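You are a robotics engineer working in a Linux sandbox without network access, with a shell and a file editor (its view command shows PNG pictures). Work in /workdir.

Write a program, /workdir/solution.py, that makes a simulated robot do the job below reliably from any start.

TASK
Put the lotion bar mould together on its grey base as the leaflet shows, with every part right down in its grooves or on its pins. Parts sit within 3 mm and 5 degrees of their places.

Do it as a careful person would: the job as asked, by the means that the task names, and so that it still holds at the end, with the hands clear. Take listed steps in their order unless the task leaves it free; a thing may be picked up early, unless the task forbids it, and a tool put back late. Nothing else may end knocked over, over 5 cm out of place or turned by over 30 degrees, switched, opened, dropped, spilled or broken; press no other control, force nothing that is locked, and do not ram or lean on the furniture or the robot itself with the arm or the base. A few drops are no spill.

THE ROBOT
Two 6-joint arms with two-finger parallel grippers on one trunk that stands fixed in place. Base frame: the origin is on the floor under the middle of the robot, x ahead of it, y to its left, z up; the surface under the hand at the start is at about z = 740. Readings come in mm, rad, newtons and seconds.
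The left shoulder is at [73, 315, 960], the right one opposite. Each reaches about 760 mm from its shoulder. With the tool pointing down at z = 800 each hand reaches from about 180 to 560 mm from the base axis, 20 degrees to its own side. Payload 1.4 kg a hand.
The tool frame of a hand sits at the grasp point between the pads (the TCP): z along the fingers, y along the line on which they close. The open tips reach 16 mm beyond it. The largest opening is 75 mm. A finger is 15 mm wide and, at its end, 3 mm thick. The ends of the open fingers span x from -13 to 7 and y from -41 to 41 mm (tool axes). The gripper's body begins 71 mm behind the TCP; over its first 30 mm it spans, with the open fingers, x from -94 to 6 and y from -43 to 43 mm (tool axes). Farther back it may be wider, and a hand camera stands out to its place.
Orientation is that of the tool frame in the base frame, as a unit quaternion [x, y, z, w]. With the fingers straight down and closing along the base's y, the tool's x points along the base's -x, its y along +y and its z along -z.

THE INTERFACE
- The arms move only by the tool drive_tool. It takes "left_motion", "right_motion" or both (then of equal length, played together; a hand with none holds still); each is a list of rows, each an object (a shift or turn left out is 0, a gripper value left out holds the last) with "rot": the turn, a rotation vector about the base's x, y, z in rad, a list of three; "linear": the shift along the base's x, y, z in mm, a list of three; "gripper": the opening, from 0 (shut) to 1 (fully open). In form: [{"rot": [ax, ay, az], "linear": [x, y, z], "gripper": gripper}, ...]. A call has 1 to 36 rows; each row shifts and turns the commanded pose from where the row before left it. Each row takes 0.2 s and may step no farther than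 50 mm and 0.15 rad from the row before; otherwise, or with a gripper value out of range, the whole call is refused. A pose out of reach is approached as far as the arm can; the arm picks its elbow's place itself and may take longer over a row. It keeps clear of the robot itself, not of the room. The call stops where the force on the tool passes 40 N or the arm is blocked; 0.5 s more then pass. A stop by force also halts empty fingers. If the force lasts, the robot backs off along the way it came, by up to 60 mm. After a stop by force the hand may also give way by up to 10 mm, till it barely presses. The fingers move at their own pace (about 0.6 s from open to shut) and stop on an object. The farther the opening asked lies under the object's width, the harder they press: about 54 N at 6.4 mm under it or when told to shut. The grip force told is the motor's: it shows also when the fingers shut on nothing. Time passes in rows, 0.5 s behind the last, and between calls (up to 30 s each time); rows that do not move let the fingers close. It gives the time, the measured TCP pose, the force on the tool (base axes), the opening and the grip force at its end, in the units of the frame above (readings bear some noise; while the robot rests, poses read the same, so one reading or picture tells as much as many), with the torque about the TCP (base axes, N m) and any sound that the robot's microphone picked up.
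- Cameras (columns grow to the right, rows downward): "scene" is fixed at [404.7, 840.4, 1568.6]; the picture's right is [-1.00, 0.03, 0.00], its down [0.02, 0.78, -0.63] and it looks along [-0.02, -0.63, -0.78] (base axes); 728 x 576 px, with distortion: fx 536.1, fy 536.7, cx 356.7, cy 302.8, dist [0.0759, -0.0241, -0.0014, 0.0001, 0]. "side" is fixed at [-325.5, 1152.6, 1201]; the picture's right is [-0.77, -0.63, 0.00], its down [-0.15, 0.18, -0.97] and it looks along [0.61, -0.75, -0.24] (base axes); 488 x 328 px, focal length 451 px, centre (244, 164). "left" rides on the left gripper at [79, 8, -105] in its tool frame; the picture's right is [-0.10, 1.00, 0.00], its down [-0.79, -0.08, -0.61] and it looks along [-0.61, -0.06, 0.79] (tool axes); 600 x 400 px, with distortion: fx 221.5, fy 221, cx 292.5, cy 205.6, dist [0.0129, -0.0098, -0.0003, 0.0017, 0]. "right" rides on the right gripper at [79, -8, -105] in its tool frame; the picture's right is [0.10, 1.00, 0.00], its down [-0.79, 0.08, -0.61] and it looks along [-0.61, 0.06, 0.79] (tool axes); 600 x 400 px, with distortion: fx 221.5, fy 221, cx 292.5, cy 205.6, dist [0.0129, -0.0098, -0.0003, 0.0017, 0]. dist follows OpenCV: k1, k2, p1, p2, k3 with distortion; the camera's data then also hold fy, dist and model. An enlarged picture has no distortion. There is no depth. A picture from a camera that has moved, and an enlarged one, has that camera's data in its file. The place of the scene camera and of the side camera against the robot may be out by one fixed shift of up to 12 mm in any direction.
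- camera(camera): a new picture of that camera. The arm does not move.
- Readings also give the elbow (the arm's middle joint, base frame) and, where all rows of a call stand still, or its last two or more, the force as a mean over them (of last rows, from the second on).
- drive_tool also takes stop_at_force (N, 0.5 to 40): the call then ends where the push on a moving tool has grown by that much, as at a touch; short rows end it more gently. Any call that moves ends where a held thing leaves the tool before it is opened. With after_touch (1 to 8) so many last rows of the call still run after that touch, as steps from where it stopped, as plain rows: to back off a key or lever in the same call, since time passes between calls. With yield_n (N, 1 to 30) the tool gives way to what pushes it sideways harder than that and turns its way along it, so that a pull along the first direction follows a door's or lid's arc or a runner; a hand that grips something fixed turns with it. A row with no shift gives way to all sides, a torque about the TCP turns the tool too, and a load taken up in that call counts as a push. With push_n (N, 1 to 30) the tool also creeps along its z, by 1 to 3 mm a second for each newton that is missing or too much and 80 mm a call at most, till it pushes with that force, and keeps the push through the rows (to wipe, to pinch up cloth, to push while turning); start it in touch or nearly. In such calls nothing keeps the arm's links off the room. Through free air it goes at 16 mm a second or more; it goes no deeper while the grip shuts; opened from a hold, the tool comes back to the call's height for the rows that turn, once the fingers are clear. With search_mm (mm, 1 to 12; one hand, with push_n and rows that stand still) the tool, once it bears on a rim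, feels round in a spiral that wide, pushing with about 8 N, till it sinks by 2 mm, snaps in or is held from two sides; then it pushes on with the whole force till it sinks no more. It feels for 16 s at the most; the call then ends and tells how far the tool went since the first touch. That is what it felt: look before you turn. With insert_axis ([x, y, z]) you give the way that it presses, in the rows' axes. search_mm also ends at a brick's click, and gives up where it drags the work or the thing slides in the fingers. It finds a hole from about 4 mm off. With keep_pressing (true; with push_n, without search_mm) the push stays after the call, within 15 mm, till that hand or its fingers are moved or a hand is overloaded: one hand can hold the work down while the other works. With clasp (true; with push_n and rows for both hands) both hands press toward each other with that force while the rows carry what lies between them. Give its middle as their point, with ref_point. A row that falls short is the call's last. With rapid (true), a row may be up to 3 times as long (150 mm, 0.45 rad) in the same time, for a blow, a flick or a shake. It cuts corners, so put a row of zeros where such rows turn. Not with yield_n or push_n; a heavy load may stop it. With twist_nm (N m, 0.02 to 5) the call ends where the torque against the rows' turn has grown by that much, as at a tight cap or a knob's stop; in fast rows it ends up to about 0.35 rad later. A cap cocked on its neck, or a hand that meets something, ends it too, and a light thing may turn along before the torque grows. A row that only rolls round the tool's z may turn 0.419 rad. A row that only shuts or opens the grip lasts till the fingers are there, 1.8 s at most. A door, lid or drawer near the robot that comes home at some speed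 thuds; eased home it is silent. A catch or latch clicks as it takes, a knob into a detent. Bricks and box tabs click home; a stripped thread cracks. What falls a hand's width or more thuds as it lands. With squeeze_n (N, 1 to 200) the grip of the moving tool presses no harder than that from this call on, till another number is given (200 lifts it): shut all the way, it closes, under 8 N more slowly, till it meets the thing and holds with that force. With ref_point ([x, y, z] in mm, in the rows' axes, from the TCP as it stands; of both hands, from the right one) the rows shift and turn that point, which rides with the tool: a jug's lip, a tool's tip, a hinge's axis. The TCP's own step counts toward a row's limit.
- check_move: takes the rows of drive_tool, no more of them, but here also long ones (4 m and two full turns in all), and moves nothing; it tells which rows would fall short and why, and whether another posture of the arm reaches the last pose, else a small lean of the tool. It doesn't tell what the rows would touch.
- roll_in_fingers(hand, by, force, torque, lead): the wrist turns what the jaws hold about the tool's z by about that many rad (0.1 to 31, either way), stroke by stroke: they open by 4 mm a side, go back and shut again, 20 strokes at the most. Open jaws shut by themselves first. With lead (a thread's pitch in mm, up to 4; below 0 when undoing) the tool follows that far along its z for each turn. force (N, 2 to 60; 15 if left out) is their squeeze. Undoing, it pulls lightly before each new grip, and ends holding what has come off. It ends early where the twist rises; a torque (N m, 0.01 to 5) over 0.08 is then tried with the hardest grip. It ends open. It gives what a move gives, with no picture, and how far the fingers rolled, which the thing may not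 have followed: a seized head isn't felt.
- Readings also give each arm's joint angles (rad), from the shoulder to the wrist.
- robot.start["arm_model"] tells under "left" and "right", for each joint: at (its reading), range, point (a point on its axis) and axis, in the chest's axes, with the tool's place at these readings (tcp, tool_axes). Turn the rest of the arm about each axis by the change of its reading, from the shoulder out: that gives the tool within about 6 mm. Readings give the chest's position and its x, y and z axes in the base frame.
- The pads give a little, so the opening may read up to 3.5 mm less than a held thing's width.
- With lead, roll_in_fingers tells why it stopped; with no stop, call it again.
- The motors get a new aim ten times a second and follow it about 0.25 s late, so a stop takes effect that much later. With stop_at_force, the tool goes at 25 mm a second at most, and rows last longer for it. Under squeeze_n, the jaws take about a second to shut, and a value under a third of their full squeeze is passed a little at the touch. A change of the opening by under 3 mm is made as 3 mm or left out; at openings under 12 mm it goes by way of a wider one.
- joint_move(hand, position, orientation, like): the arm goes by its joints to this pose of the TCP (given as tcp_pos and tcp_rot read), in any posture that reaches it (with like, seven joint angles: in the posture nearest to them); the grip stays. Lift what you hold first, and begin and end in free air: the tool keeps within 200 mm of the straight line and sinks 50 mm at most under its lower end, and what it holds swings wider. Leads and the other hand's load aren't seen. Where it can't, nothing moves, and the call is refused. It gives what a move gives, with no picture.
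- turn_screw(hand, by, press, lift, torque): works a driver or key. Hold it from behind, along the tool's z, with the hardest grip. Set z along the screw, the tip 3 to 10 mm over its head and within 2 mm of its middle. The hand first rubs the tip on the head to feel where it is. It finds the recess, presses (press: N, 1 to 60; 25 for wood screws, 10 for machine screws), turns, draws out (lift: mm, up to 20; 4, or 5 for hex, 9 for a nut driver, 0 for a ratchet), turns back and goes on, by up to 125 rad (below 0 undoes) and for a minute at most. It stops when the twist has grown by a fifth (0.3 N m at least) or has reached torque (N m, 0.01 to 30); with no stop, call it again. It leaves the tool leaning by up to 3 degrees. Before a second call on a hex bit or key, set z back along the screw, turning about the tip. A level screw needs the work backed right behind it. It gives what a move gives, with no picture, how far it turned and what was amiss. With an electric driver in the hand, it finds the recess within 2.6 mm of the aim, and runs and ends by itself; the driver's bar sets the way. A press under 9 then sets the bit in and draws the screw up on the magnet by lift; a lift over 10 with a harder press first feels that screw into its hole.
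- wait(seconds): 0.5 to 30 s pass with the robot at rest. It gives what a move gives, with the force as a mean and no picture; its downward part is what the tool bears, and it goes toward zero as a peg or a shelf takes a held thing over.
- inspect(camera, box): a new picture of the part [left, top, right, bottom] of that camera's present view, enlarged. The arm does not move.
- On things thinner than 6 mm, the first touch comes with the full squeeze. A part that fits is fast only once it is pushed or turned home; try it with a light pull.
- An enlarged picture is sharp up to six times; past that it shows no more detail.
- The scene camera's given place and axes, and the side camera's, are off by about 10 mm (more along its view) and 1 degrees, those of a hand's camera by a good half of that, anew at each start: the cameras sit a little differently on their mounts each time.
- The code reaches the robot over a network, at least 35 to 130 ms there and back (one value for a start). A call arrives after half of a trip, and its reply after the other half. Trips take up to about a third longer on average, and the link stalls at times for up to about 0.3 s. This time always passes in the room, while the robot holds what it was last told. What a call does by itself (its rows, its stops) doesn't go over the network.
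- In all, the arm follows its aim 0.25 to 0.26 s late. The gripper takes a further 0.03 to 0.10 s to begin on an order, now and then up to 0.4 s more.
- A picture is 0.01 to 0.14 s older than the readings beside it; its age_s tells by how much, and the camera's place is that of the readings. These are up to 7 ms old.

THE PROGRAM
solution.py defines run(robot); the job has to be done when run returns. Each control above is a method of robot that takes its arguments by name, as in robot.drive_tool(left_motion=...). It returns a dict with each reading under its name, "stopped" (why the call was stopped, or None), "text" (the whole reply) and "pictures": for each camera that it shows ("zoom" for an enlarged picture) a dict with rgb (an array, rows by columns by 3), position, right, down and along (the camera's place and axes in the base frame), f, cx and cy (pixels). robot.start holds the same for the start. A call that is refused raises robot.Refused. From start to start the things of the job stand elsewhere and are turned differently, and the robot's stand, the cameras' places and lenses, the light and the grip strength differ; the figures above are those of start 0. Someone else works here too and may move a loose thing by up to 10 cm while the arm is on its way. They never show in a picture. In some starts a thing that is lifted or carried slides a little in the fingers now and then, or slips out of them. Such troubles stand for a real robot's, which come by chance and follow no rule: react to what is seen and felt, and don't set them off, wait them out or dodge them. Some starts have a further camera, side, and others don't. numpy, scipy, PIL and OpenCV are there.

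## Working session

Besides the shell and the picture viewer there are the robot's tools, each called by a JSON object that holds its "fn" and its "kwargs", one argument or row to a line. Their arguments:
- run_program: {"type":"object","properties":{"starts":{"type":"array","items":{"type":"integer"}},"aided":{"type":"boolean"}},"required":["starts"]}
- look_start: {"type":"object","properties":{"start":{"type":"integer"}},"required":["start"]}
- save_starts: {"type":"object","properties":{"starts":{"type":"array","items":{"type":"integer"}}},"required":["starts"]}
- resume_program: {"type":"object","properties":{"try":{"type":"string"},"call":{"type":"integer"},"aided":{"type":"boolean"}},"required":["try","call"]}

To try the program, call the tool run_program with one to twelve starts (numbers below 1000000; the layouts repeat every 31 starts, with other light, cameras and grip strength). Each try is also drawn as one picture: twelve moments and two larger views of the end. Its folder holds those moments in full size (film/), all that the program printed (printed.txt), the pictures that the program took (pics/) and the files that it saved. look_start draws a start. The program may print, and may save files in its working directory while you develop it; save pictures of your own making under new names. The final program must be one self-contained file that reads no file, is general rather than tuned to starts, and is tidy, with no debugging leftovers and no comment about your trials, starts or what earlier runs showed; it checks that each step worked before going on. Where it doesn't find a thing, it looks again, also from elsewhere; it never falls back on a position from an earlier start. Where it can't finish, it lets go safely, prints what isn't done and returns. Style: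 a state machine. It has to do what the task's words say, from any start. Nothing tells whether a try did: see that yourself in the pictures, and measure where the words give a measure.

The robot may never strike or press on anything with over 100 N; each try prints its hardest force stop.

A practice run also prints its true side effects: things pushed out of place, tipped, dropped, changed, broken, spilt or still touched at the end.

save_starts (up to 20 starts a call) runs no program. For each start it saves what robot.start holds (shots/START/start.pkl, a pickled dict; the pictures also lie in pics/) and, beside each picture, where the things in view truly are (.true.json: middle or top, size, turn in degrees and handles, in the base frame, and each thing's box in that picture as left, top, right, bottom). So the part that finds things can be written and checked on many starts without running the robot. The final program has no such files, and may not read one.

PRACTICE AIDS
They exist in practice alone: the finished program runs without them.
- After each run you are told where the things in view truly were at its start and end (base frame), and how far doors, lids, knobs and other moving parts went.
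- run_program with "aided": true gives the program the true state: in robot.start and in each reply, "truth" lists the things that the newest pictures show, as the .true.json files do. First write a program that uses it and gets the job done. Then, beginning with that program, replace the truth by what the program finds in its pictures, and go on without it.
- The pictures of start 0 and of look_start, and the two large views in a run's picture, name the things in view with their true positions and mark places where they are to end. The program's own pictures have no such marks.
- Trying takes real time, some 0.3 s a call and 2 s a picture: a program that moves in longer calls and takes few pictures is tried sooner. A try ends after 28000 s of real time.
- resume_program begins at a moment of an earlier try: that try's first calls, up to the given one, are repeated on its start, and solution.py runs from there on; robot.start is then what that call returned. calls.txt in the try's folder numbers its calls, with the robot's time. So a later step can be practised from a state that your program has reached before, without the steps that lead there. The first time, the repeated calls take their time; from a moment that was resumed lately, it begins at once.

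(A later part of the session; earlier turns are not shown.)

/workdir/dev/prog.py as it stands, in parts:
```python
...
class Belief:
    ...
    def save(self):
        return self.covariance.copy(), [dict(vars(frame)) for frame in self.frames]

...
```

{"fn": "run_program", "kwargs": {
  "starts": [2001,2002,2003,2004,2005,2006,2007,2008,2009,2010,2011,2012]
}}

```text
start 2001: the program ran to its end; ended at 681 s after 709 calls; force stops 0; side effects: none; picture: runs/039_start2001/film.png
truly, at the start (base frame, mm): corner post middle [474.0, 422.0, 782.0], turned -90.0 degrees; corner post middle [474.0, 374.0, 782.0], turned -90.0 degrees; corner post middle [530.0, 422.0, 782.0], turned -90.0 degrees; corner post middle [530.0, 374.0, 782.0], turned -90.0 degrees; mould wall middle [502.0, 324.0, 770.0], turned 0.0 degrees; mould wall middle [393.0, 455.0, 770.0], turned 74.0 degrees; mould wall middle [502.0, 226.0, 770.0], turned 0.0 degrees; mould wall middle [502.0, 177.0, 770.0], turned 0.0 degrees; teal divider middle [502.0, -117.0, 770.0], turned 0.0 degrees; teal divider middle [502.0, -213.0, 770.0], turned 0.0 degrees; pink divider middle [502.0, -165.0, 770.0], turned 0.0 degrees; pink divider middle [502.0, -261.0, 770.0], turned 0.0 degrees; lock bar middle [502.0, -311.0, 762.0], turned 0.0 degrees; lock bar middle [502.0, -361.0, 762.0], turned 0.0 degrees
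truly, at the end (base frame, mm): corner post middle [588.0, 117.0, 790.0], turned -90.0 degrees; corner post middle [590.0, -57.0, 790.0], turned -89.0 degrees; corner post middle [414.0, 116.0, 790.0], turned -89.0 degrees; corner post middle [416.0, -59.0, 790.0], turned -89.0 degrees; mould wall middle [415.0, 29.0, 790.0], turned -89.0 degrees; mould wall middle [501.0, 116.0, 790.0], turned 0.0 degrees; mould wall middle [503.0, -58.0, 790.0], turned 0.0 degrees; mould wall middle [590.0, 30.0, 790.0], turned -90.0 degrees; teal divider middle [529.0, 29.0, 790.0], turned 91.0 degrees; teal divider middle [475.0, 29.0, 790.0], turned 91.0 degrees; pink divider middle [501.0, 56.0, 790.0], turned 0.0 degrees; pink divider middle [503.0, 2.0, 790.0], turned 0.0 degrees; lock bar middle [589.0, 30.0, 816.0], turned 91.0 degrees; lock bar middle [415.0, 29.0, 816.0], turned 91.0 degrees
The mould is put together.

start 2002: the program ran to its end; ended at 693 s after 752 calls; force stops 0; side effects: none; picture: runs/039_start2002/film.png
truly, at the start (base frame, mm): corner post middle [524.0, 372.0, 782.0], turned -90.0 degrees; corner post middle [524.0, 324.0, 782.0], turned -90.0 degrees; corner post middle [580.0, 372.0, 782.0], turned -90.0 degrees; corner post middle [580.0, 324.0, 782.0], turned -90.0 degrees; mould wall middle [552.0, 274.0, 770.0], turned 0.0 degrees; mould wall middle [494.0, 231.0, 770.0], turned 3.0 degrees; mould wall middle [569.0, 176.0, 770.0], turned -4.0 degrees; mould wall middle [552.0, 127.0, 770.0], turned 0.0 degrees; teal divider middle [552.0, -167.0, 770.0], turned 0.0 degrees; teal divider middle [552.0, -263.0, 770.0], turned 0.0 degrees; pink divider middle [552.0, -215.0, 770.0], turned 0.0 degrees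; pink divider middle [552.0, -311.0, 770.0], turned 0.0 degrees; lock bar middle [552.0, -361.0, 762.0], turned 0.0 degrees; lock bar middle [552.0, -411.0, 762.0], turned 0.0 degrees
truly, at the end (base frame, mm): corner post middle [640.0, 68.0, 790.0], turned -90.0 degrees; corner post middle [640.0, -106.0, 790.0], turned -90.0 degrees; corner post middle [466.0, 68.0, 790.0], turned -90.0 degrees; corner post middle [466.0, -106.0, 790.0], turned -180.0 degrees; mould wall middle [465.0, -20.0, 790.0], turned -90.0 degrees; mould wall middle [553.0, 68.0, 790.0], turned 0.0 degrees; mould wall middle [553.0, -106.0, 790.0], turned 0.0 degrees; mould wall middle [640.0, -19.0, 790.0], turned -90.0 degrees; teal divider middle [525.0, -20.0, 790.0], turned 90.0 degrees; teal divider middle [579.0, -20.0, 790.0], turned 90.0 degrees; pink divider middle [552.0, -47.0, 790.0], turned 0.0 degrees; pink divider middle [553.0, 7.0, 790.0], turned 0.0 degrees; lock bar middle [640.0, -19.0, 816.0], turned 90.0 degrees; lock bar middle [466.0, -20.0, 816.0], turned 90.0 degrees
The mould is put together.

start 2003: the program ran to its end; ended at 747 s after 744 calls; force stops 0; side effects: none; picture: runs/039_start2003/film.png
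truly, at the start (base frame, mm): corner post middle [524.0, 322.0, 782.0], turned -90.0 degrees; corner post middle [524.0, 274.0, 782.0], turned -90.0 degrees; corner post middle [580.0, 322.0, 782.0], turned -90.0 degrees; corner post middle [580.0, 274.0, 782.0], turned -90.0 degrees; mould wall middle [552.0, 224.0, 770.0], turned 0.0 degrees; mould wall middle [552.0, 175.0, 770.0], turned 0.0 degrees; mould wall middle [552.0, 126.0, 770.0], turned 0.0 degrees; mould wall middle [552.0, 77.0, 770.0], turned 0.0 degrees; teal divider middle [552.0, -217.0, 770.0], turned 0.0 degrees; teal divider middle [552.0, -313.0, 770.0], turned 0.0 degrees; pink divider middle [552.0, -265.0, 770.0], turned 0.0 degrees; pink divider middle [552.0, -361.0, 770.0], turned 0.0 degrees; lock bar middle [552.0, -411.0, 762.0], turned 0.0 degrees; lock bar middle [552.0, -461.0, 762.0], turned 0.0 degrees
truly, at the end (base frame, mm): corner post middle [640.0, 15.0, 790.0], turned -91.0 degrees; corner post middle [637.0, -159.0, 790.0], turned 179.0 degrees; corner post middle [466.0, 19.0, 790.0], turned -91.0 degrees; corner post middle [463.0, -156.0, 790.0], turned 179.0 degrees; mould wall middle [553.0, 17.0, 790.0], turned -1.0 degrees; mould wall middle [549.0, -157.0, 790.0], turned -1.0 degrees; mould wall middle [464.0, -68.0, 790.0], turned -91.0 degrees; mould wall middle [639.0, -72.0, 790.0], turned -91.0 degrees; teal divider middle [577.0, -71.0, 790.0], turned 89.0 degrees; teal divider middle [523.0, -69.0, 790.0], turned 89.0 degrees; pink divider middle [551.0, -43.0, 790.0], turned -1.0 degrees; pink divider middle [550.0, -97.0, 790.0], turned -1.0 degrees; lock bar middle [638.0, -72.0, 816.0], turned 89.0 degrees; lock bar middle [464.0, -68.0,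 816.0], turned 89.0 degrees
The mould is put together.

start 2004: the program ran to its end; ended at 685 s after 725 calls; force stops 0; side effects: none; picture: runs/039_start2004/film.png
truly, at the start (base frame, mm): corner post middle [474.0, 522.0, 782.0], turned -90.0 degrees; corner post middle [474.0, 474.0, 782.0], turned -90.0 degrees; corner post middle [530.0, 522.0, 782.0], turned -90.0 degrees; corner post middle [530.0, 474.0, 782.0], turned -90.0 degrees; mould wall middle [502.0, 424.0, 770.0], turned 0.0 degrees; mould wall middle [453.0, 384.0, 770.0], turned -178.0 degrees; mould wall middle [502.0, 326.0, 770.0], turned 0.0 degrees; mould wall middle [502.0, 277.0, 770.0], turned 0.0 degrees; teal divider middle [502.0, -17.0, 770.0], turned 0.0 degrees; teal divider middle [502.0, -113.0, 770.0], turned 0.0 degrees; pink divider middle [502.0, -65.0, 770.0], turned 0.0 degrees; pink divider middle [502.0, -161.0, 770.0], turned 0.0 degrees; lock bar middle [502.0, -211.0, 762.0], turned 0.0 degrees; lock bar middle [502.0, -261.0, 762.0], turned 0.0 degrees
truly, at the end (base frame, mm): corner post middle [416.0, 41.0, 790.0], turned -89.0 degrees; corner post middle [590.0, 44.0, 790.0], turned -89.0 degrees; corner post middle [588.0, 218.0, 790.0], turned -89.0 degrees; corner post middle [413.0, 215.0, 790.0], turned -89.0 degrees; mould wall middle [589.0, 131.0, 790.0], turned -89.0 degrees; mould wall middle [503.0, 42.0, 790.0], turned -179.0 degrees; mould wall middle [414.0, 128.0, 790.0], turned -89.0 degrees; mould wall middle [500.0, 217.0, 790.0], turned 1.0 degrees; teal divider middle [528.0, 129.0, 790.0], turned -89.0 degrees; teal divider middle [474.0, 129.0, 790.0], turned 91.0 degrees; pink divider middle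 [501.0, 156.0, 790.0], turned 1.0 degrees; pink divider middle [502.0, 103.0, 790.0], turned 1.0 degrees; lock bar middle [589.0, 131.0, 816.0], turned 91.0 degrees; lock bar middle [414.0, 128.0, 816.0], turned 91.0 degrees
The mould is put together.

start 2005: the program ran to its end; ended at 663 s after 722 calls; force stops 0; side effects: none; picture: runs/039_start2005/film.png
truly, at the start (base frame, mm): corner post middle [474.0, 422.0, 782.0], turned -90.0 degrees; corner post middle [474.0, 374.0, 782.0], turned -90.0 degrees; corner post middle [530.0, 422.0, 782.0], turned -90.0 degrees; corner post middle [530.0, 374.0, 782.0], turned -90.0 degrees; mould wall middle [502.0, 324.0, 770.0], turned 0.0 degrees; mould wall middle [502.0, 275.0, 770.0], turned 0.0 degrees; mould wall middle [472.0, 233.0, 770.0], turned 0.0 degrees; mould wall middle [502.0, 177.0, 770.0], turned 0.0 degrees; teal divider middle [502.0, -117.0, 770.0], turned 0.0 degrees; teal divider middle [502.0, -213.0, 770.0], turned 0.0 degrees; pink divider middle [502.0, -165.0, 770.0], turned 0.0 degrees; pink divider middle [502.0, -261.0, 770.0], turned 0.0 degrees; lock bar middle [502.0, -311.0, 762.0], turned 0.0 degrees; lock bar middle [502.0, -361.0, 762.0], turned 0.0 degrees
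truly, at the end (base frame, mm): corner post middle [414.0, -60.0, 790.0], turned -90.0 degrees; corner post middle [589.0, -59.0, 790.0], turned -180.0 degrees; corner post middle [587.0, 115.0, 790.0], turned -90.0 degrees; corner post middle [413.0, 114.0, 790.0], turned -90.0 degrees; mould wall middle [413.0, 27.0, 790.0], turned -90.0 degrees; mould wall middle [502.0, -60.0, 790.0], turned 1.0 degrees; mould wall middle [500.0, 115.0, 790.0], turned 1.0 degrees; mould wall middle [588.0, 28.0, 790.0], turned -89.0 degrees; teal divider middle [473.0, 27.0, 790.0], turned 91.0 degrees; teal divider middle [527.0, 27.0, 790.0], turned 91.0 degrees; pink divider middle [500.0, 54.0, 790.0], turned 0.0 degrees; pink divider middle [500.0, 0.0, 790.0], turned 0.0 degrees; lock bar middle [588.0, 28.0, 816.0], turned 90.0 degrees; lock bar middle [413.0, 26.0, 816.0], turned 90.0 degrees
The mould is put together.

start 2006: the program ran to its end; ended at 700 s after 759 calls; force stops 0; side effects: none; picture: runs/039_start2006/film.png
truly, at the start (base frame, mm): corner post middle [524.0, 372.0, 782.0], turned -90.0 degrees; corner post middle [524.0, 324.0, 782.0], turned -90.0 degrees; corner post middle [580.0, 372.0, 782.0], turned -90.0 degrees; corner post middle [580.0, 324.0, 782.0], turned -90.0 degrees; mould wall middle [552.0, 274.0, 770.0], turned 0.0 degrees; mould wall middle [493.0, 211.0, 770.0], turned 177.0 degrees; mould wall middle [552.0, 176.0, 770.0], turned 0.0 degrees; mould wall middle [616.0, 140.0, 770.0], turned 179.0 degrees; teal divider middle [552.0, -167.0, 770.0], turned 0.0 degrees; teal divider middle [552.0, -263.0, 770.0], turned 0.0 degrees; pink divider middle [552.0, -215.0, 770.0], turned 0.0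 degrees; pink divider middle [552.0, -311.0, 770.0], turned 0.0 degrees; lock bar middle [552.0, -361.0, 762.0], turned 0.0 degrees; lock bar middle [552.0, -411.0, 762.0], turned 0.0 degrees
truly, at the end (base frame, mm): corner post middle [464.0, -105.0, 790.0], turned 179.0 degrees; corner post middle [638.0, -107.0, 790.0], turned -91.0 degrees; corner post middle [465.0, 69.0, 790.0], turned -91.0 degrees; corner post middle [640.0, 67.0, 790.0], turned -91.0 degrees; mould wall middle [464.0, -18.0, 790.0], turned -91.0 degrees; mould wall middle [552.0, 68.0, 790.0], turned 180.0 degrees; mould wall middle [639.0, -19.0, 790.0], turned -90.0 degrees; mould wall middle [550.0, -106.0, 790.0], turned 180.0 degrees; teal divider middle [578.0, -19.0, 790.0], turned 89.0 degrees; teal divider middle [524.0, -19.0, 790.0], turned 89.0 degrees; pink divider middle [551.0, -46.0, 790.0], turned 0.0 degrees; pink divider middle [552.0, 8.0, 790.0], turned 0.0 degrees; lock bar middle [639.0, -20.0, 816.0], turned 89.0 degrees; lock bar middle [465.0, -18.0, 816.0], turned 89.0 degrees
The mould is put together.

start 2007: the program ran to its end; ended at 734 s after 817 calls; force stops 0; side effects: none; picture: runs/039_start2007/film.png
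truly, at the start (base frame, mm): corner post middle [524.0, 372.0, 782.0], turned -90.0 degrees; corner post middle [524.0, 324.0, 782.0], turned -90.0 degrees; corner post middle [580.0, 372.0, 782.0], turned -90.0 degrees; corner post middle [580.0, 324.0, 782.0], turned -90.0 degrees; mould wall middle [552.0, 274.0, 770.0], turned 0.0 degrees; mould wall middle [436.0, 238.0, 770.0], turned 94.0 degrees; mould wall middle [552.0, 176.0, 770.0], turned 0.0 degrees; mould wall middle [552.0, 127.0, 770.0], turned 0.0 degrees; teal divider middle [552.0, -167.0, 770.0], turned 0.0 degrees; teal divider middle [552.0, -263.0, 770.0], turned 0.0 degrees; pink divider middle [552.0, -215.0, 770.0], turned 0.0 degrees; pink divider middle [552.0, -311.0, 770.0], turned 0.0 degrees; lock bar middle [552.0, -361.0, 762.0], turned 0.0 degrees; lock bar middle [552.0, -411.0, 762.0], turned 0.0 degrees
truly, at the end (base frame, mm): corner post middle [465.0, -108.0, 790.0], turned -180.0 degrees; corner post middle [639.0, -110.0, 790.0], turned -91.0 degrees; corner post middle [466.0, 66.0, 790.0], turned -90.0 degrees; corner post middle [641.0, 65.0, 790.0], turned -90.0 degrees; mould wall middle [465.0, -20.0, 790.0], turned -91.0 degrees; mould wall middle [553.0, 66.0, 790.0], turned 179.0 degrees; mould wall middle [552.0, -109.0, 790.0], turned -1.0 degrees; mould wall middle [640.0, -22.0, 790.0], turned -91.0 degrees; teal divider middle [525.0, -21.0, 790.0], turned 90.0 degrees; teal divider middle [579.0, -22.0, 790.0], turned 90.0 degrees; pink divider middle [552.0, -48.0, 790.0], turned -1.0 degrees; pink divider middle [553.0, 5.0, 790.0], turned -1.0 degrees; lock bar middle [640.0, -23.0, 816.0], turned 90.0 degrees; lock bar middle [465.0, -21.0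, 816.0], turned 90.0 degrees
The mould is put together.

start 2008: the program ran to its end; ended at 732 s after 726 calls; force stops 0; side effects: none; picture: runs/039_start2008/film.png
truly, at the start (base frame, mm): corner post middle [424.0, 522.0, 782.0], turned -90.0 degrees; corner post middle [424.0, 474.0, 782.0], turned -90.0 degrees; corner post middle [480.0, 522.0, 782.0], turned -90.0 degrees; corner post middle [480.0, 474.0, 782.0], turned -90.0 degrees; mould wall middle [452.0, 424.0, 770.0], turned 0.0 degrees; mould wall middle [580.0, 492.0, 770.0], turned -87.0 degrees; mould wall middle [452.0, 326.0, 770.0], turned 0.0 degrees; mould wall middle [452.0, 277.0, 770.0], turned 0.0 degrees; teal divider middle [452.0, -17.0, 770.0], turned 0.0 degrees; teal divider middle [452.0, -113.0, 770.0], turned 0.0 degrees; pink divider middle [452.0, -65.0, 770.0], turned 0.0 degrees; pink divider middle [452.0, -161.0, 770.0], turned 0.0 degrees; lock bar middle [452.0, -211.0, 762.0], turned 0.0 degrees; lock bar middle [452.0, -261.0, 762.0], turned 0.0 degrees
truly, at the end (base frame, mm): corner post middle [357.0, 215.0, 790.0], turned -88.0 degrees; corner post middle [536.0, 45.0, 790.0], turned -88.0 degrees; corner post middle [531.0, 220.0, 790.0], turned -88.0 degrees; corner post middle [362.0, 41.0, 790.0], turned -89.0 degrees; mould wall middle [449.0, 43.0, 790.0], turned 2.0 degrees; mould wall middle [534.0, 133.0, 790.0], turned 92.0 degrees; mould wall middle [359.0, 128.0, 790.0], turned -89.0 degrees; mould wall middle [444.0, 217.0, 790.0], turned 1.0 degrees; teal divider middle [474.0, 131.0, 790.0], turned -88.0 degrees; teal divider middle [420.0, 130.0, 790.0], turned 92.0 degrees; pink divider middle [446.0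, 157.0, 790.0], turned 1.0 degrees; pink divider middle [448.0, 104.0, 790.0], turned 1.0 degrees; lock bar middle [533.0, 133.0, 816.0], turned 92.0 degrees; lock bar middle [359.0, 128.0, 816.0], turned 92.0 degrees
The mould is put together.

start 2009: the program ran to its end; ended at 665 s after 691 calls; force stops 0; side effects: none; picture: runs/039_start2009/film.png
truly, at the start (base frame, mm): corner post middle [524.0, 472.0, 782.0], turned -90.0 degrees; corner post middle [524.0, 424.0, 782.0], turned -90.0 degrees; corner post middle [580.0, 472.0, 782.0], turned -90.0 degrees; corner post middle [580.0, 424.0, 782.0], turned -90.0 degrees; mould wall middle [552.0, 374.0, 770.0], turned 0.0 degrees; mould wall middle [494.0, 511.0, 769.0], turned 89.0 degrees; mould wall middle [552.0, 276.0, 770.0], turned 0.0 degrees; mould wall middle [475.0, 232.0, 770.0], turned -169.0 degrees; teal divider middle [552.0, -67.0, 770.0], turned 0.0 degrees; teal divider middle [552.0, -163.0, 770.0], turned 0.0 degrees; pink divider middle [552.0, -115.0, 770.0], turned 0.0 degrees; pink divider middle [552.0, -211.0, 770.0], turned 0.0 degrees; lock bar middle [552.0, -261.0, 762.0], turned 0.0 degrees; lock bar middle [552.0, -311.0, 762.0], turned 0.0 degrees
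truly, at the end (base frame, mm): corner post middle [466.0, -10.0, 790.0], turned -90.0 degrees; corner post middle [640.0, -9.0, 790.0], turned -90.0 degrees; corner post middle [638.0, 166.0, 790.0], turned -90.0 degrees; corner post middle [464.0, 165.0, 790.0], turned -90.0 degrees; mould wall middle [464.0, 78.0, 790.0], turned -90.0 degrees; mould wall middle [553.0, -10.0, 790.0], turned 1.0 degrees; mould wall middle [551.0, 165.0, 790.0], turned 0.0 degrees; mould wall middle [639.0, 78.0, 790.0], turned 90.0 degrees; teal divider middle [578.0, 78.0, 790.0], turned 90.0 degrees; teal divider middle [524.0, 78.0, 790.0], turned 90.0 degrees; pink divider middle [551.0, 105.0, 790.0], turned 0.0 degrees; pink divider middle [551.0, 51.0, 790.0], turned 0.0 degrees; lock bar middle [639.0, 79.0, 816.0], turned 90.0 degrees; lock bar middle [464.0, 77.0, 816.0], turned 90.0 degrees
The mould is put together.

start 2010: the program ran to its end; ended at 826 s after 832 calls; force stops 0; side effects: none; picture: runs/039_start2010/film.png
truly, at the start (base frame, mm): corner post middle [524.0, 322.0, 782.0], turned -90.0 degrees; corner post middle [524.0, 274.0, 782.0], turned -90.0 degrees; corner post middle [580.0, 322.0, 782.0], turned -90.0 degrees; corner post middle [580.0, 274.0, 782.0], turned -90.0 degrees; mould wall middle [552.0, 224.0, 770.0], turned 0.0 degrees; mould wall middle [545.0, 165.0, 770.0], turned 177.0 degrees; mould wall middle [552.0, 126.0, 770.0], turned 0.0 degrees; mould wall middle [552.0, 77.0, 770.0], turned 0.0 degrees; teal divider middle [552.0, -217.0, 770.0], turned 0.0 degrees; teal divider middle [552.0, -313.0, 770.0], turned 0.0 degrees; pink divider middle [552.0, -265.0, 770.0], turned 0.0 degrees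; pink divider middle [552.0, -361.0, 770.0], turned 0.0 degrees; lock bar middle [552.0, -411.0, 762.0], turned 0.0 degrees; lock bar middle [552.0, -461.0, 762.0], turned 0.0 degrees
truly, at the end (base frame, mm): corner post middle [640.0, -159.0, 790.0], turned -91.0 degrees; corner post middle [465.0, -157.0, 790.0], turned 179.0 degrees; corner post middle [467.0, 17.0, 790.0], turned -91.0 degrees; corner post middle [641.0, 16.0, 790.0], turned -91.0 degrees; mould wall middle [641.0, -72.0, 790.0], turned 90.0 degrees; mould wall middle [553.0, -158.0, 790.0], turned 179.0 degrees; mould wall middle [554.0, 17.0, 790.0], turned -1.0 degrees; mould wall middle [466.0, -70.0, 790.0], turned -91.0 degrees; teal divider middle [581.0, -71.0, 790.0], turned 90.0 degrees; teal divider middle [527.0, -70.0, 790.0], turned 90.0 degrees; pink divider middle [554.0, -44.0, 790.0], turned -1.0 degrees; pink divider middle [553.0, -98.0, 790.0], turned -1.0 degrees; lock bar middle [640.0, -71.0, 816.0], turned 90.0 degrees; lock bar middle [466.0, -70.0, 816.0], turned 89.0 degrees
The mould is put together.

start 2011: the program ran to its end; ended at 773 s after 774 calls; force stops 0; side effects: none; picture: runs/039_start2011/film.png
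truly, at the start (base frame, mm): corner post middle [474.0, 322.0, 782.0], turned -90.0 degrees; corner post middle [474.0, 274.0, 782.0], turned -90.0 degrees; corner post middle [530.0, 322.0, 782.0], turned -90.0 degrees; corner post middle [530.0, 274.0, 782.0], turned -90.0 degrees; mould wall middle [502.0, 224.0, 770.0], turned 0.0 degrees; mould wall middle [502.0, 175.0, 770.0], turned 0.0 degrees; mould wall middle [502.0, 126.0, 770.0], turned 0.0 degrees; mould wall middle [404.0, 71.0, 770.0], turned 178.0 degrees; teal divider middle [502.0, -217.0, 770.0], turned 0.0 degrees; teal divider middle [502.0, -313.0, 770.0], turned 0.0 degrees; pink divider middle [502.0, -265.0, 770.0], turned 0.0 degrees; pink divider middle [502.0, -361.0, 770.0], turned 0.0 degrees; lock bar middle [502.0, -411.0, 762.0], turned 0.0 degrees; lock bar middle [502.0, -461.0, 762.0], turned 0.0 degrees
truly, at the end (base frame, mm): corner post middle [588.0, 19.0, 790.0], turned -90.0 degrees; corner post middle [587.0, -155.0, 790.0], turned -90.0 degrees; corner post middle [413.0, 20.0, 790.0], turned -90.0 degrees; corner post middle [413.0, -155.0, 790.0], turned 180.0 degrees; mould wall middle [412.0, -67.0, 790.0], turned -90.0 degrees; mould wall middle [500.0, 20.0, 790.0], turned 0.0 degrees; mould wall middle [588.0, -68.0, 790.0], turned -90.0 degrees; mould wall middle [500.0, -155.0, 790.0], turned -180.0 degrees; teal divider middle [527.0, -68.0, 790.0], turned 90.0 degrees; teal divider middle [474.0, -68.0, 790.0], turned 90.0 degrees; pink divider middle [500.0, -41.0, 790.0], turned 0.0 degrees; pink divider middle [501.0, -94.0, 790.0], turned 0.0 degrees; lock bar middle [587.0, -68.0, 816.0], turned 90.0 degrees; lock bar middle [413.0, -67.0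, 816.0], turned 90.0 degrees
The mould is put together.

start 2012: the program ran to its end; ended at 729 s after 764 calls; force stops 0; side effects: none; picture: runs/039_start2012/film.png
truly, at the start (base frame, mm): corner post middle [524.0, 372.0, 782.0], turned -90.0 degrees; corner post middle [524.0, 324.0, 782.0], turned -90.0 degrees; corner post middle [580.0, 372.0, 782.0], turned -90.0 degrees; corner post middle [580.0, 324.0, 782.0], turned -90.0 degrees; mould wall middle [552.0, 274.0, 770.0], turned 0.0 degrees; mould wall middle [473.0, 389.0, 770.0], turned -97.0 degrees; mould wall middle [530.0, 170.0, 770.0], turned -4.0 degrees; mould wall middle [552.0, 127.0, 770.0], turned 0.0 degrees; teal divider middle [552.0, -167.0, 770.0], turned 0.0 degrees; teal divider middle [552.0, -263.0, 770.0], turned 0.0 degrees; pink divider middle [552.0, -215.0, 770.0], turned 0.0 degrees; pink divider middle [552.0, -311.0, 770.0], turned 0.0 degrees; lock bar middle [552.0, -361.0, 762.0], turned 0.0 degrees; lock bar middle [552.0, -411.0, 762.0], turned 0.0 degrees
truly, at the end (base frame, mm): corner post middle [637.0, 69.0, 790.0], turned -90.0 degrees; corner post middle [637.0, -105.0, 790.0], turned -91.0 degrees; corner post middle [463.0, 69.0, 790.0], turned -90.0 degrees; corner post middle [463.0, -105.0, 790.0], turned 180.0 degrees; mould wall middle [462.0, -18.0, 790.0], turned -90.0 degrees; mould wall middle [549.0, 69.0, 790.0], turned 180.0 degrees; mould wall middle [550.0, -105.0, 790.0], turned 0.0 degrees; mould wall middle [637.0, -18.0, 790.0], turned -90.0 degrees; teal divider middle [577.0, -18.0, 790.0], turned 90.0 degrees; teal divider middle [523.0, -18.0, 790.0], turned 90.0 degrees; pink divider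 middle [550.0, 10.0, 790.0], turned 0.0 degrees; pink divider middle [550.0, -45.0, 790.0], turned 0.0 degrees; lock bar middle [637.0, -18.0, 816.0], turned 90.0 degrees; lock bar middle [463.0, -18.0, 816.0], turned 90.0 degrees
The mould is put together.
```

```bash
cd /workdir; cmp solution.py dev/prog.py && echo same; ls runs/039_start2001 runs/039_start2001/film; cat runs/039_start20*/printed.txt | sort | uniq -c; ls runs | tail -15
```

```text
same
runs/039_start2001:
calls.txt
film
film.png
pics
printed.txt
solution.py

runs/039_start2001/film:
00_0s.png
01_33s.png
02_65s.png
03_98s.png
04_132s.png
05_172s.png
06_223s.png
07_280s.png
08_353s.png
09_467s.png
10_581s.png
11_681s.png
     12 The mould is put together.
038_start1050
038_start1056
038_start1060
039_start2001
039_start2002
039_start2003
039_start2004
039_start2005
039_start2006
039_start2007
039_start2008
039_start2009
039_start2010
039_start2011
039_start2012
```

View /workdir/runs/039_start2008/film.png

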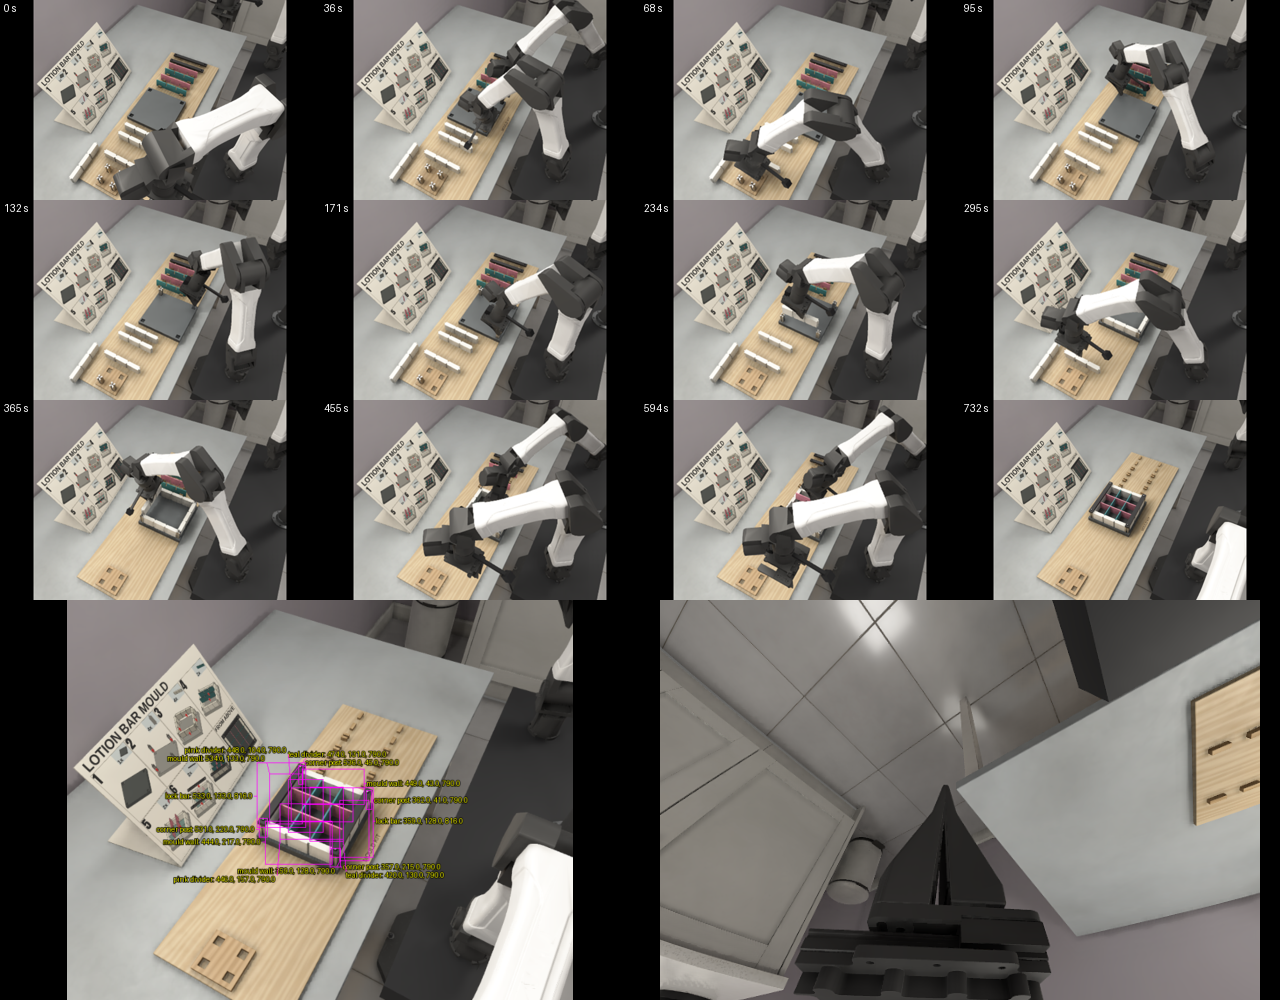

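```bash
cd /workdir; cat > /tmp/measure.py <<'E'
import numpy as np
# per start: base's first place; then x,y,turn of 4 posts, 4 walls, 2 teal, 2 pink, 2 bars (all heights were 790 / 816, the seated ones)
D={2001:((502,30),"588 117 -90 590 -57 -89 414 116 -89 416 -59 -89 415 29 -89 501 116 0 503 -58 0 590 30 -90 529 29 91 475 29 91 501 56 0 503 2 0 589 30 91 415 29 91"),
2002:((552,-20),"640 68 -90 640 -106 -90 466 68 -90 466 -106 -180 465 -20 -90 553 68 0 553 -106 0 640 -19 -90 525 -20 90 579 -20 90 552 -47 0 553 7 0 640 -19 90 466 -20 90"),
2003:((552,-70),"640 15 -91 637 -159 179 466 19 -91 463 -156 179 553 17 -1 549 -157 -1 464 -68 -91 639 -72 -91 577 -71 89 523 -69 89 551 -43 -1 550 -97 -1 638 -72 89 464 -68 89"),
2004:((502,130),"416 41 -89 590 44 -89 588 218 -89 413 215 -89 589 131 -89 503 42 -179 414 128 -89 500 217 1 528 129 -89 474 129 91 501 156 1 502 103 1 589 131 91 414 128 91"),
2005:((502,30),"414 -60 -90 589 -59 -180 587 115 -90 413 114 -90 413 27 -90 502 -60 1 500 115 1 588 28 -89 473 27 91 527 27 91 500 54 0 500 0 0 588 28 90 413 26 90"),
2006:((552,-20),"464 -105 179 638 -107 -91 465 69 -91 640 67 -91 464 -18 -91 552 68 180 639 -19 -90 550 -106 180 578 -19 89 524 -19 89 551 -46 0 552 8 0 639 -20 89 465 -18 89"),
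2007:((552,-20),"465 -108 -180 639 -110 -91 466 66 -90 641 65 -90 465 -20 -91 553 66 179 552 -109 -1 640 -22 -91 525 -21 90 579 -22 90 552 -48 -1 553 5 -1 640 -23 90 465 -21 90"),
2008:((452,130),"357 215 -88 536 45 -88 531 220 -88 362 41 -89 449 43 2 534 133 92 359 128 -89 444 217 1 474 131 -88 420 130 92 446 157 1 448 104 1 533 133 92 359 128 92"),
2009:((552,80),"466 -10 -90 640 -9 -90 638 166 -90 464 165 -90 464 78 -90 553 -10 1 551 165 0 639 78 90 578 78 90 524 78 90 551 105 0 551 51 0 639 79 90 464 77 90"),
2010:((552,-70),"640 -159 -91 465 -157 179 467 17 -91 641 16 -91 641 -72 90 553 -158 179 554 17 -1 466 -70 -91 581 -71 90 527 -70 90 554 -44 -1 553 -98 -1 640 -71 90 466 -70 89"),
2011:((502,-70),"588 19 -90 587 -155 -90 413 20 -90 413 -155 180 412 -67 -90 500 20 0 588 -68 -90 500 -155 -180 527 -68 90 474 -68 90 500 -41 0 501 -94 0 587 -68 90 413 -67 90"),
2012:((552,-20),"637 69 -90 637 -105 -91 463 69 -90 463 -105 180 462 -18 -90 549 69 180 550 -105 0 637 -18 -90 577 -18 90 523 -18 90 550 10 0 550 -45 0 637 -18 90 463 -18 90")}
P=[87+87j,87-87j,-87+87j,-87-87j]; W=[87,-87,87j,-87j]
seats=[P]*4+[W]*4+[[27,-27]]*2+[[27j,-27j]]*2+[[87,-87]]*2
for n,(b,s) in D.items():
    a=np.array(s.split(),float).reshape(14,3); z=a[:,0]+1j*a[:,1]; c=z[:4].mean()
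    want=np.array([min(S,key=lambda q:abs(q-(p-c))) for p,S in zip(z,seats)],complex)
    r=np.vdot(want[:4],z[:4]-c); r/=abs(r); t=np.degrees(np.angle(r))
    print(n,'worst %.1f mm, %.1f deg; base %.0f mm from its first place, turned %.1f'%(abs(z-c-r*want).max(),abs((a[:,2]-t+45)%90-45).max(),abs(c-complex(*b)),t))
E
python3 /tmp/measure.py
python3 - <<'E'
from PIL import Image
import glob
ims=[Image.open(f).crop((0,600,640,1000)).resize((480,300)) for f in sorted(glob.glob('/workdir/runs/039_start20*/film.png'))]
ends=[Image.open(sorted(glob.glob(d+'/film/11_*.png'))[0]).convert('RGB') for d in sorted(glob.glob('/workdir/runs/039_start20*'))]
m=Image.new('RGB',(4*480,3*380))
for i,im in enumerate(ends): m.paste(im.resize((480,380)),(i%4*480,i//4*380))
m.save('/workdir/pics/ends039.png')
E
```

```text
2001 worst 1.0 mm, 0.6 deg; base 1 mm from its first place, turned 0.6
2002 worst 1.4 mm, 0.0 deg; base 1 mm from its first place, turned 0.0
2003 worst 1.7 mm, 0.1 deg; base 1 mm from its first place, turned -1.1
2004 worst 1.2 mm, 0.1 deg; base 1 mm from its first place, turned 0.9
2005 worst 1.2 mm, 0.6 deg; base 3 mm from its first place, turned 0.4
2006 worst 0.9 mm, 0.6 deg; base 1 mm from its first place, turned -0.6
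2007 worst 1.3 mm, 0.5 deg; base 2 mm from its first place, turned -0.5
2008 worst 1.1 mm, 0.6 deg; base 6 mm from its first place, turned 1.6
2009 worst 1.3 mm, 0.5 deg; base 2 mm from its first place, turned 0.5
2010 worst 0.9 mm, 0.5 deg; base 1 mm from its first place, turned -0.5
2011 worst 1.3 mm, 0.2 deg; base 3 mm from its first place, turned -0.2
2012 worst 1.0 mm, 1.0 deg; base 3 mm from its first place, turned 0.0
```

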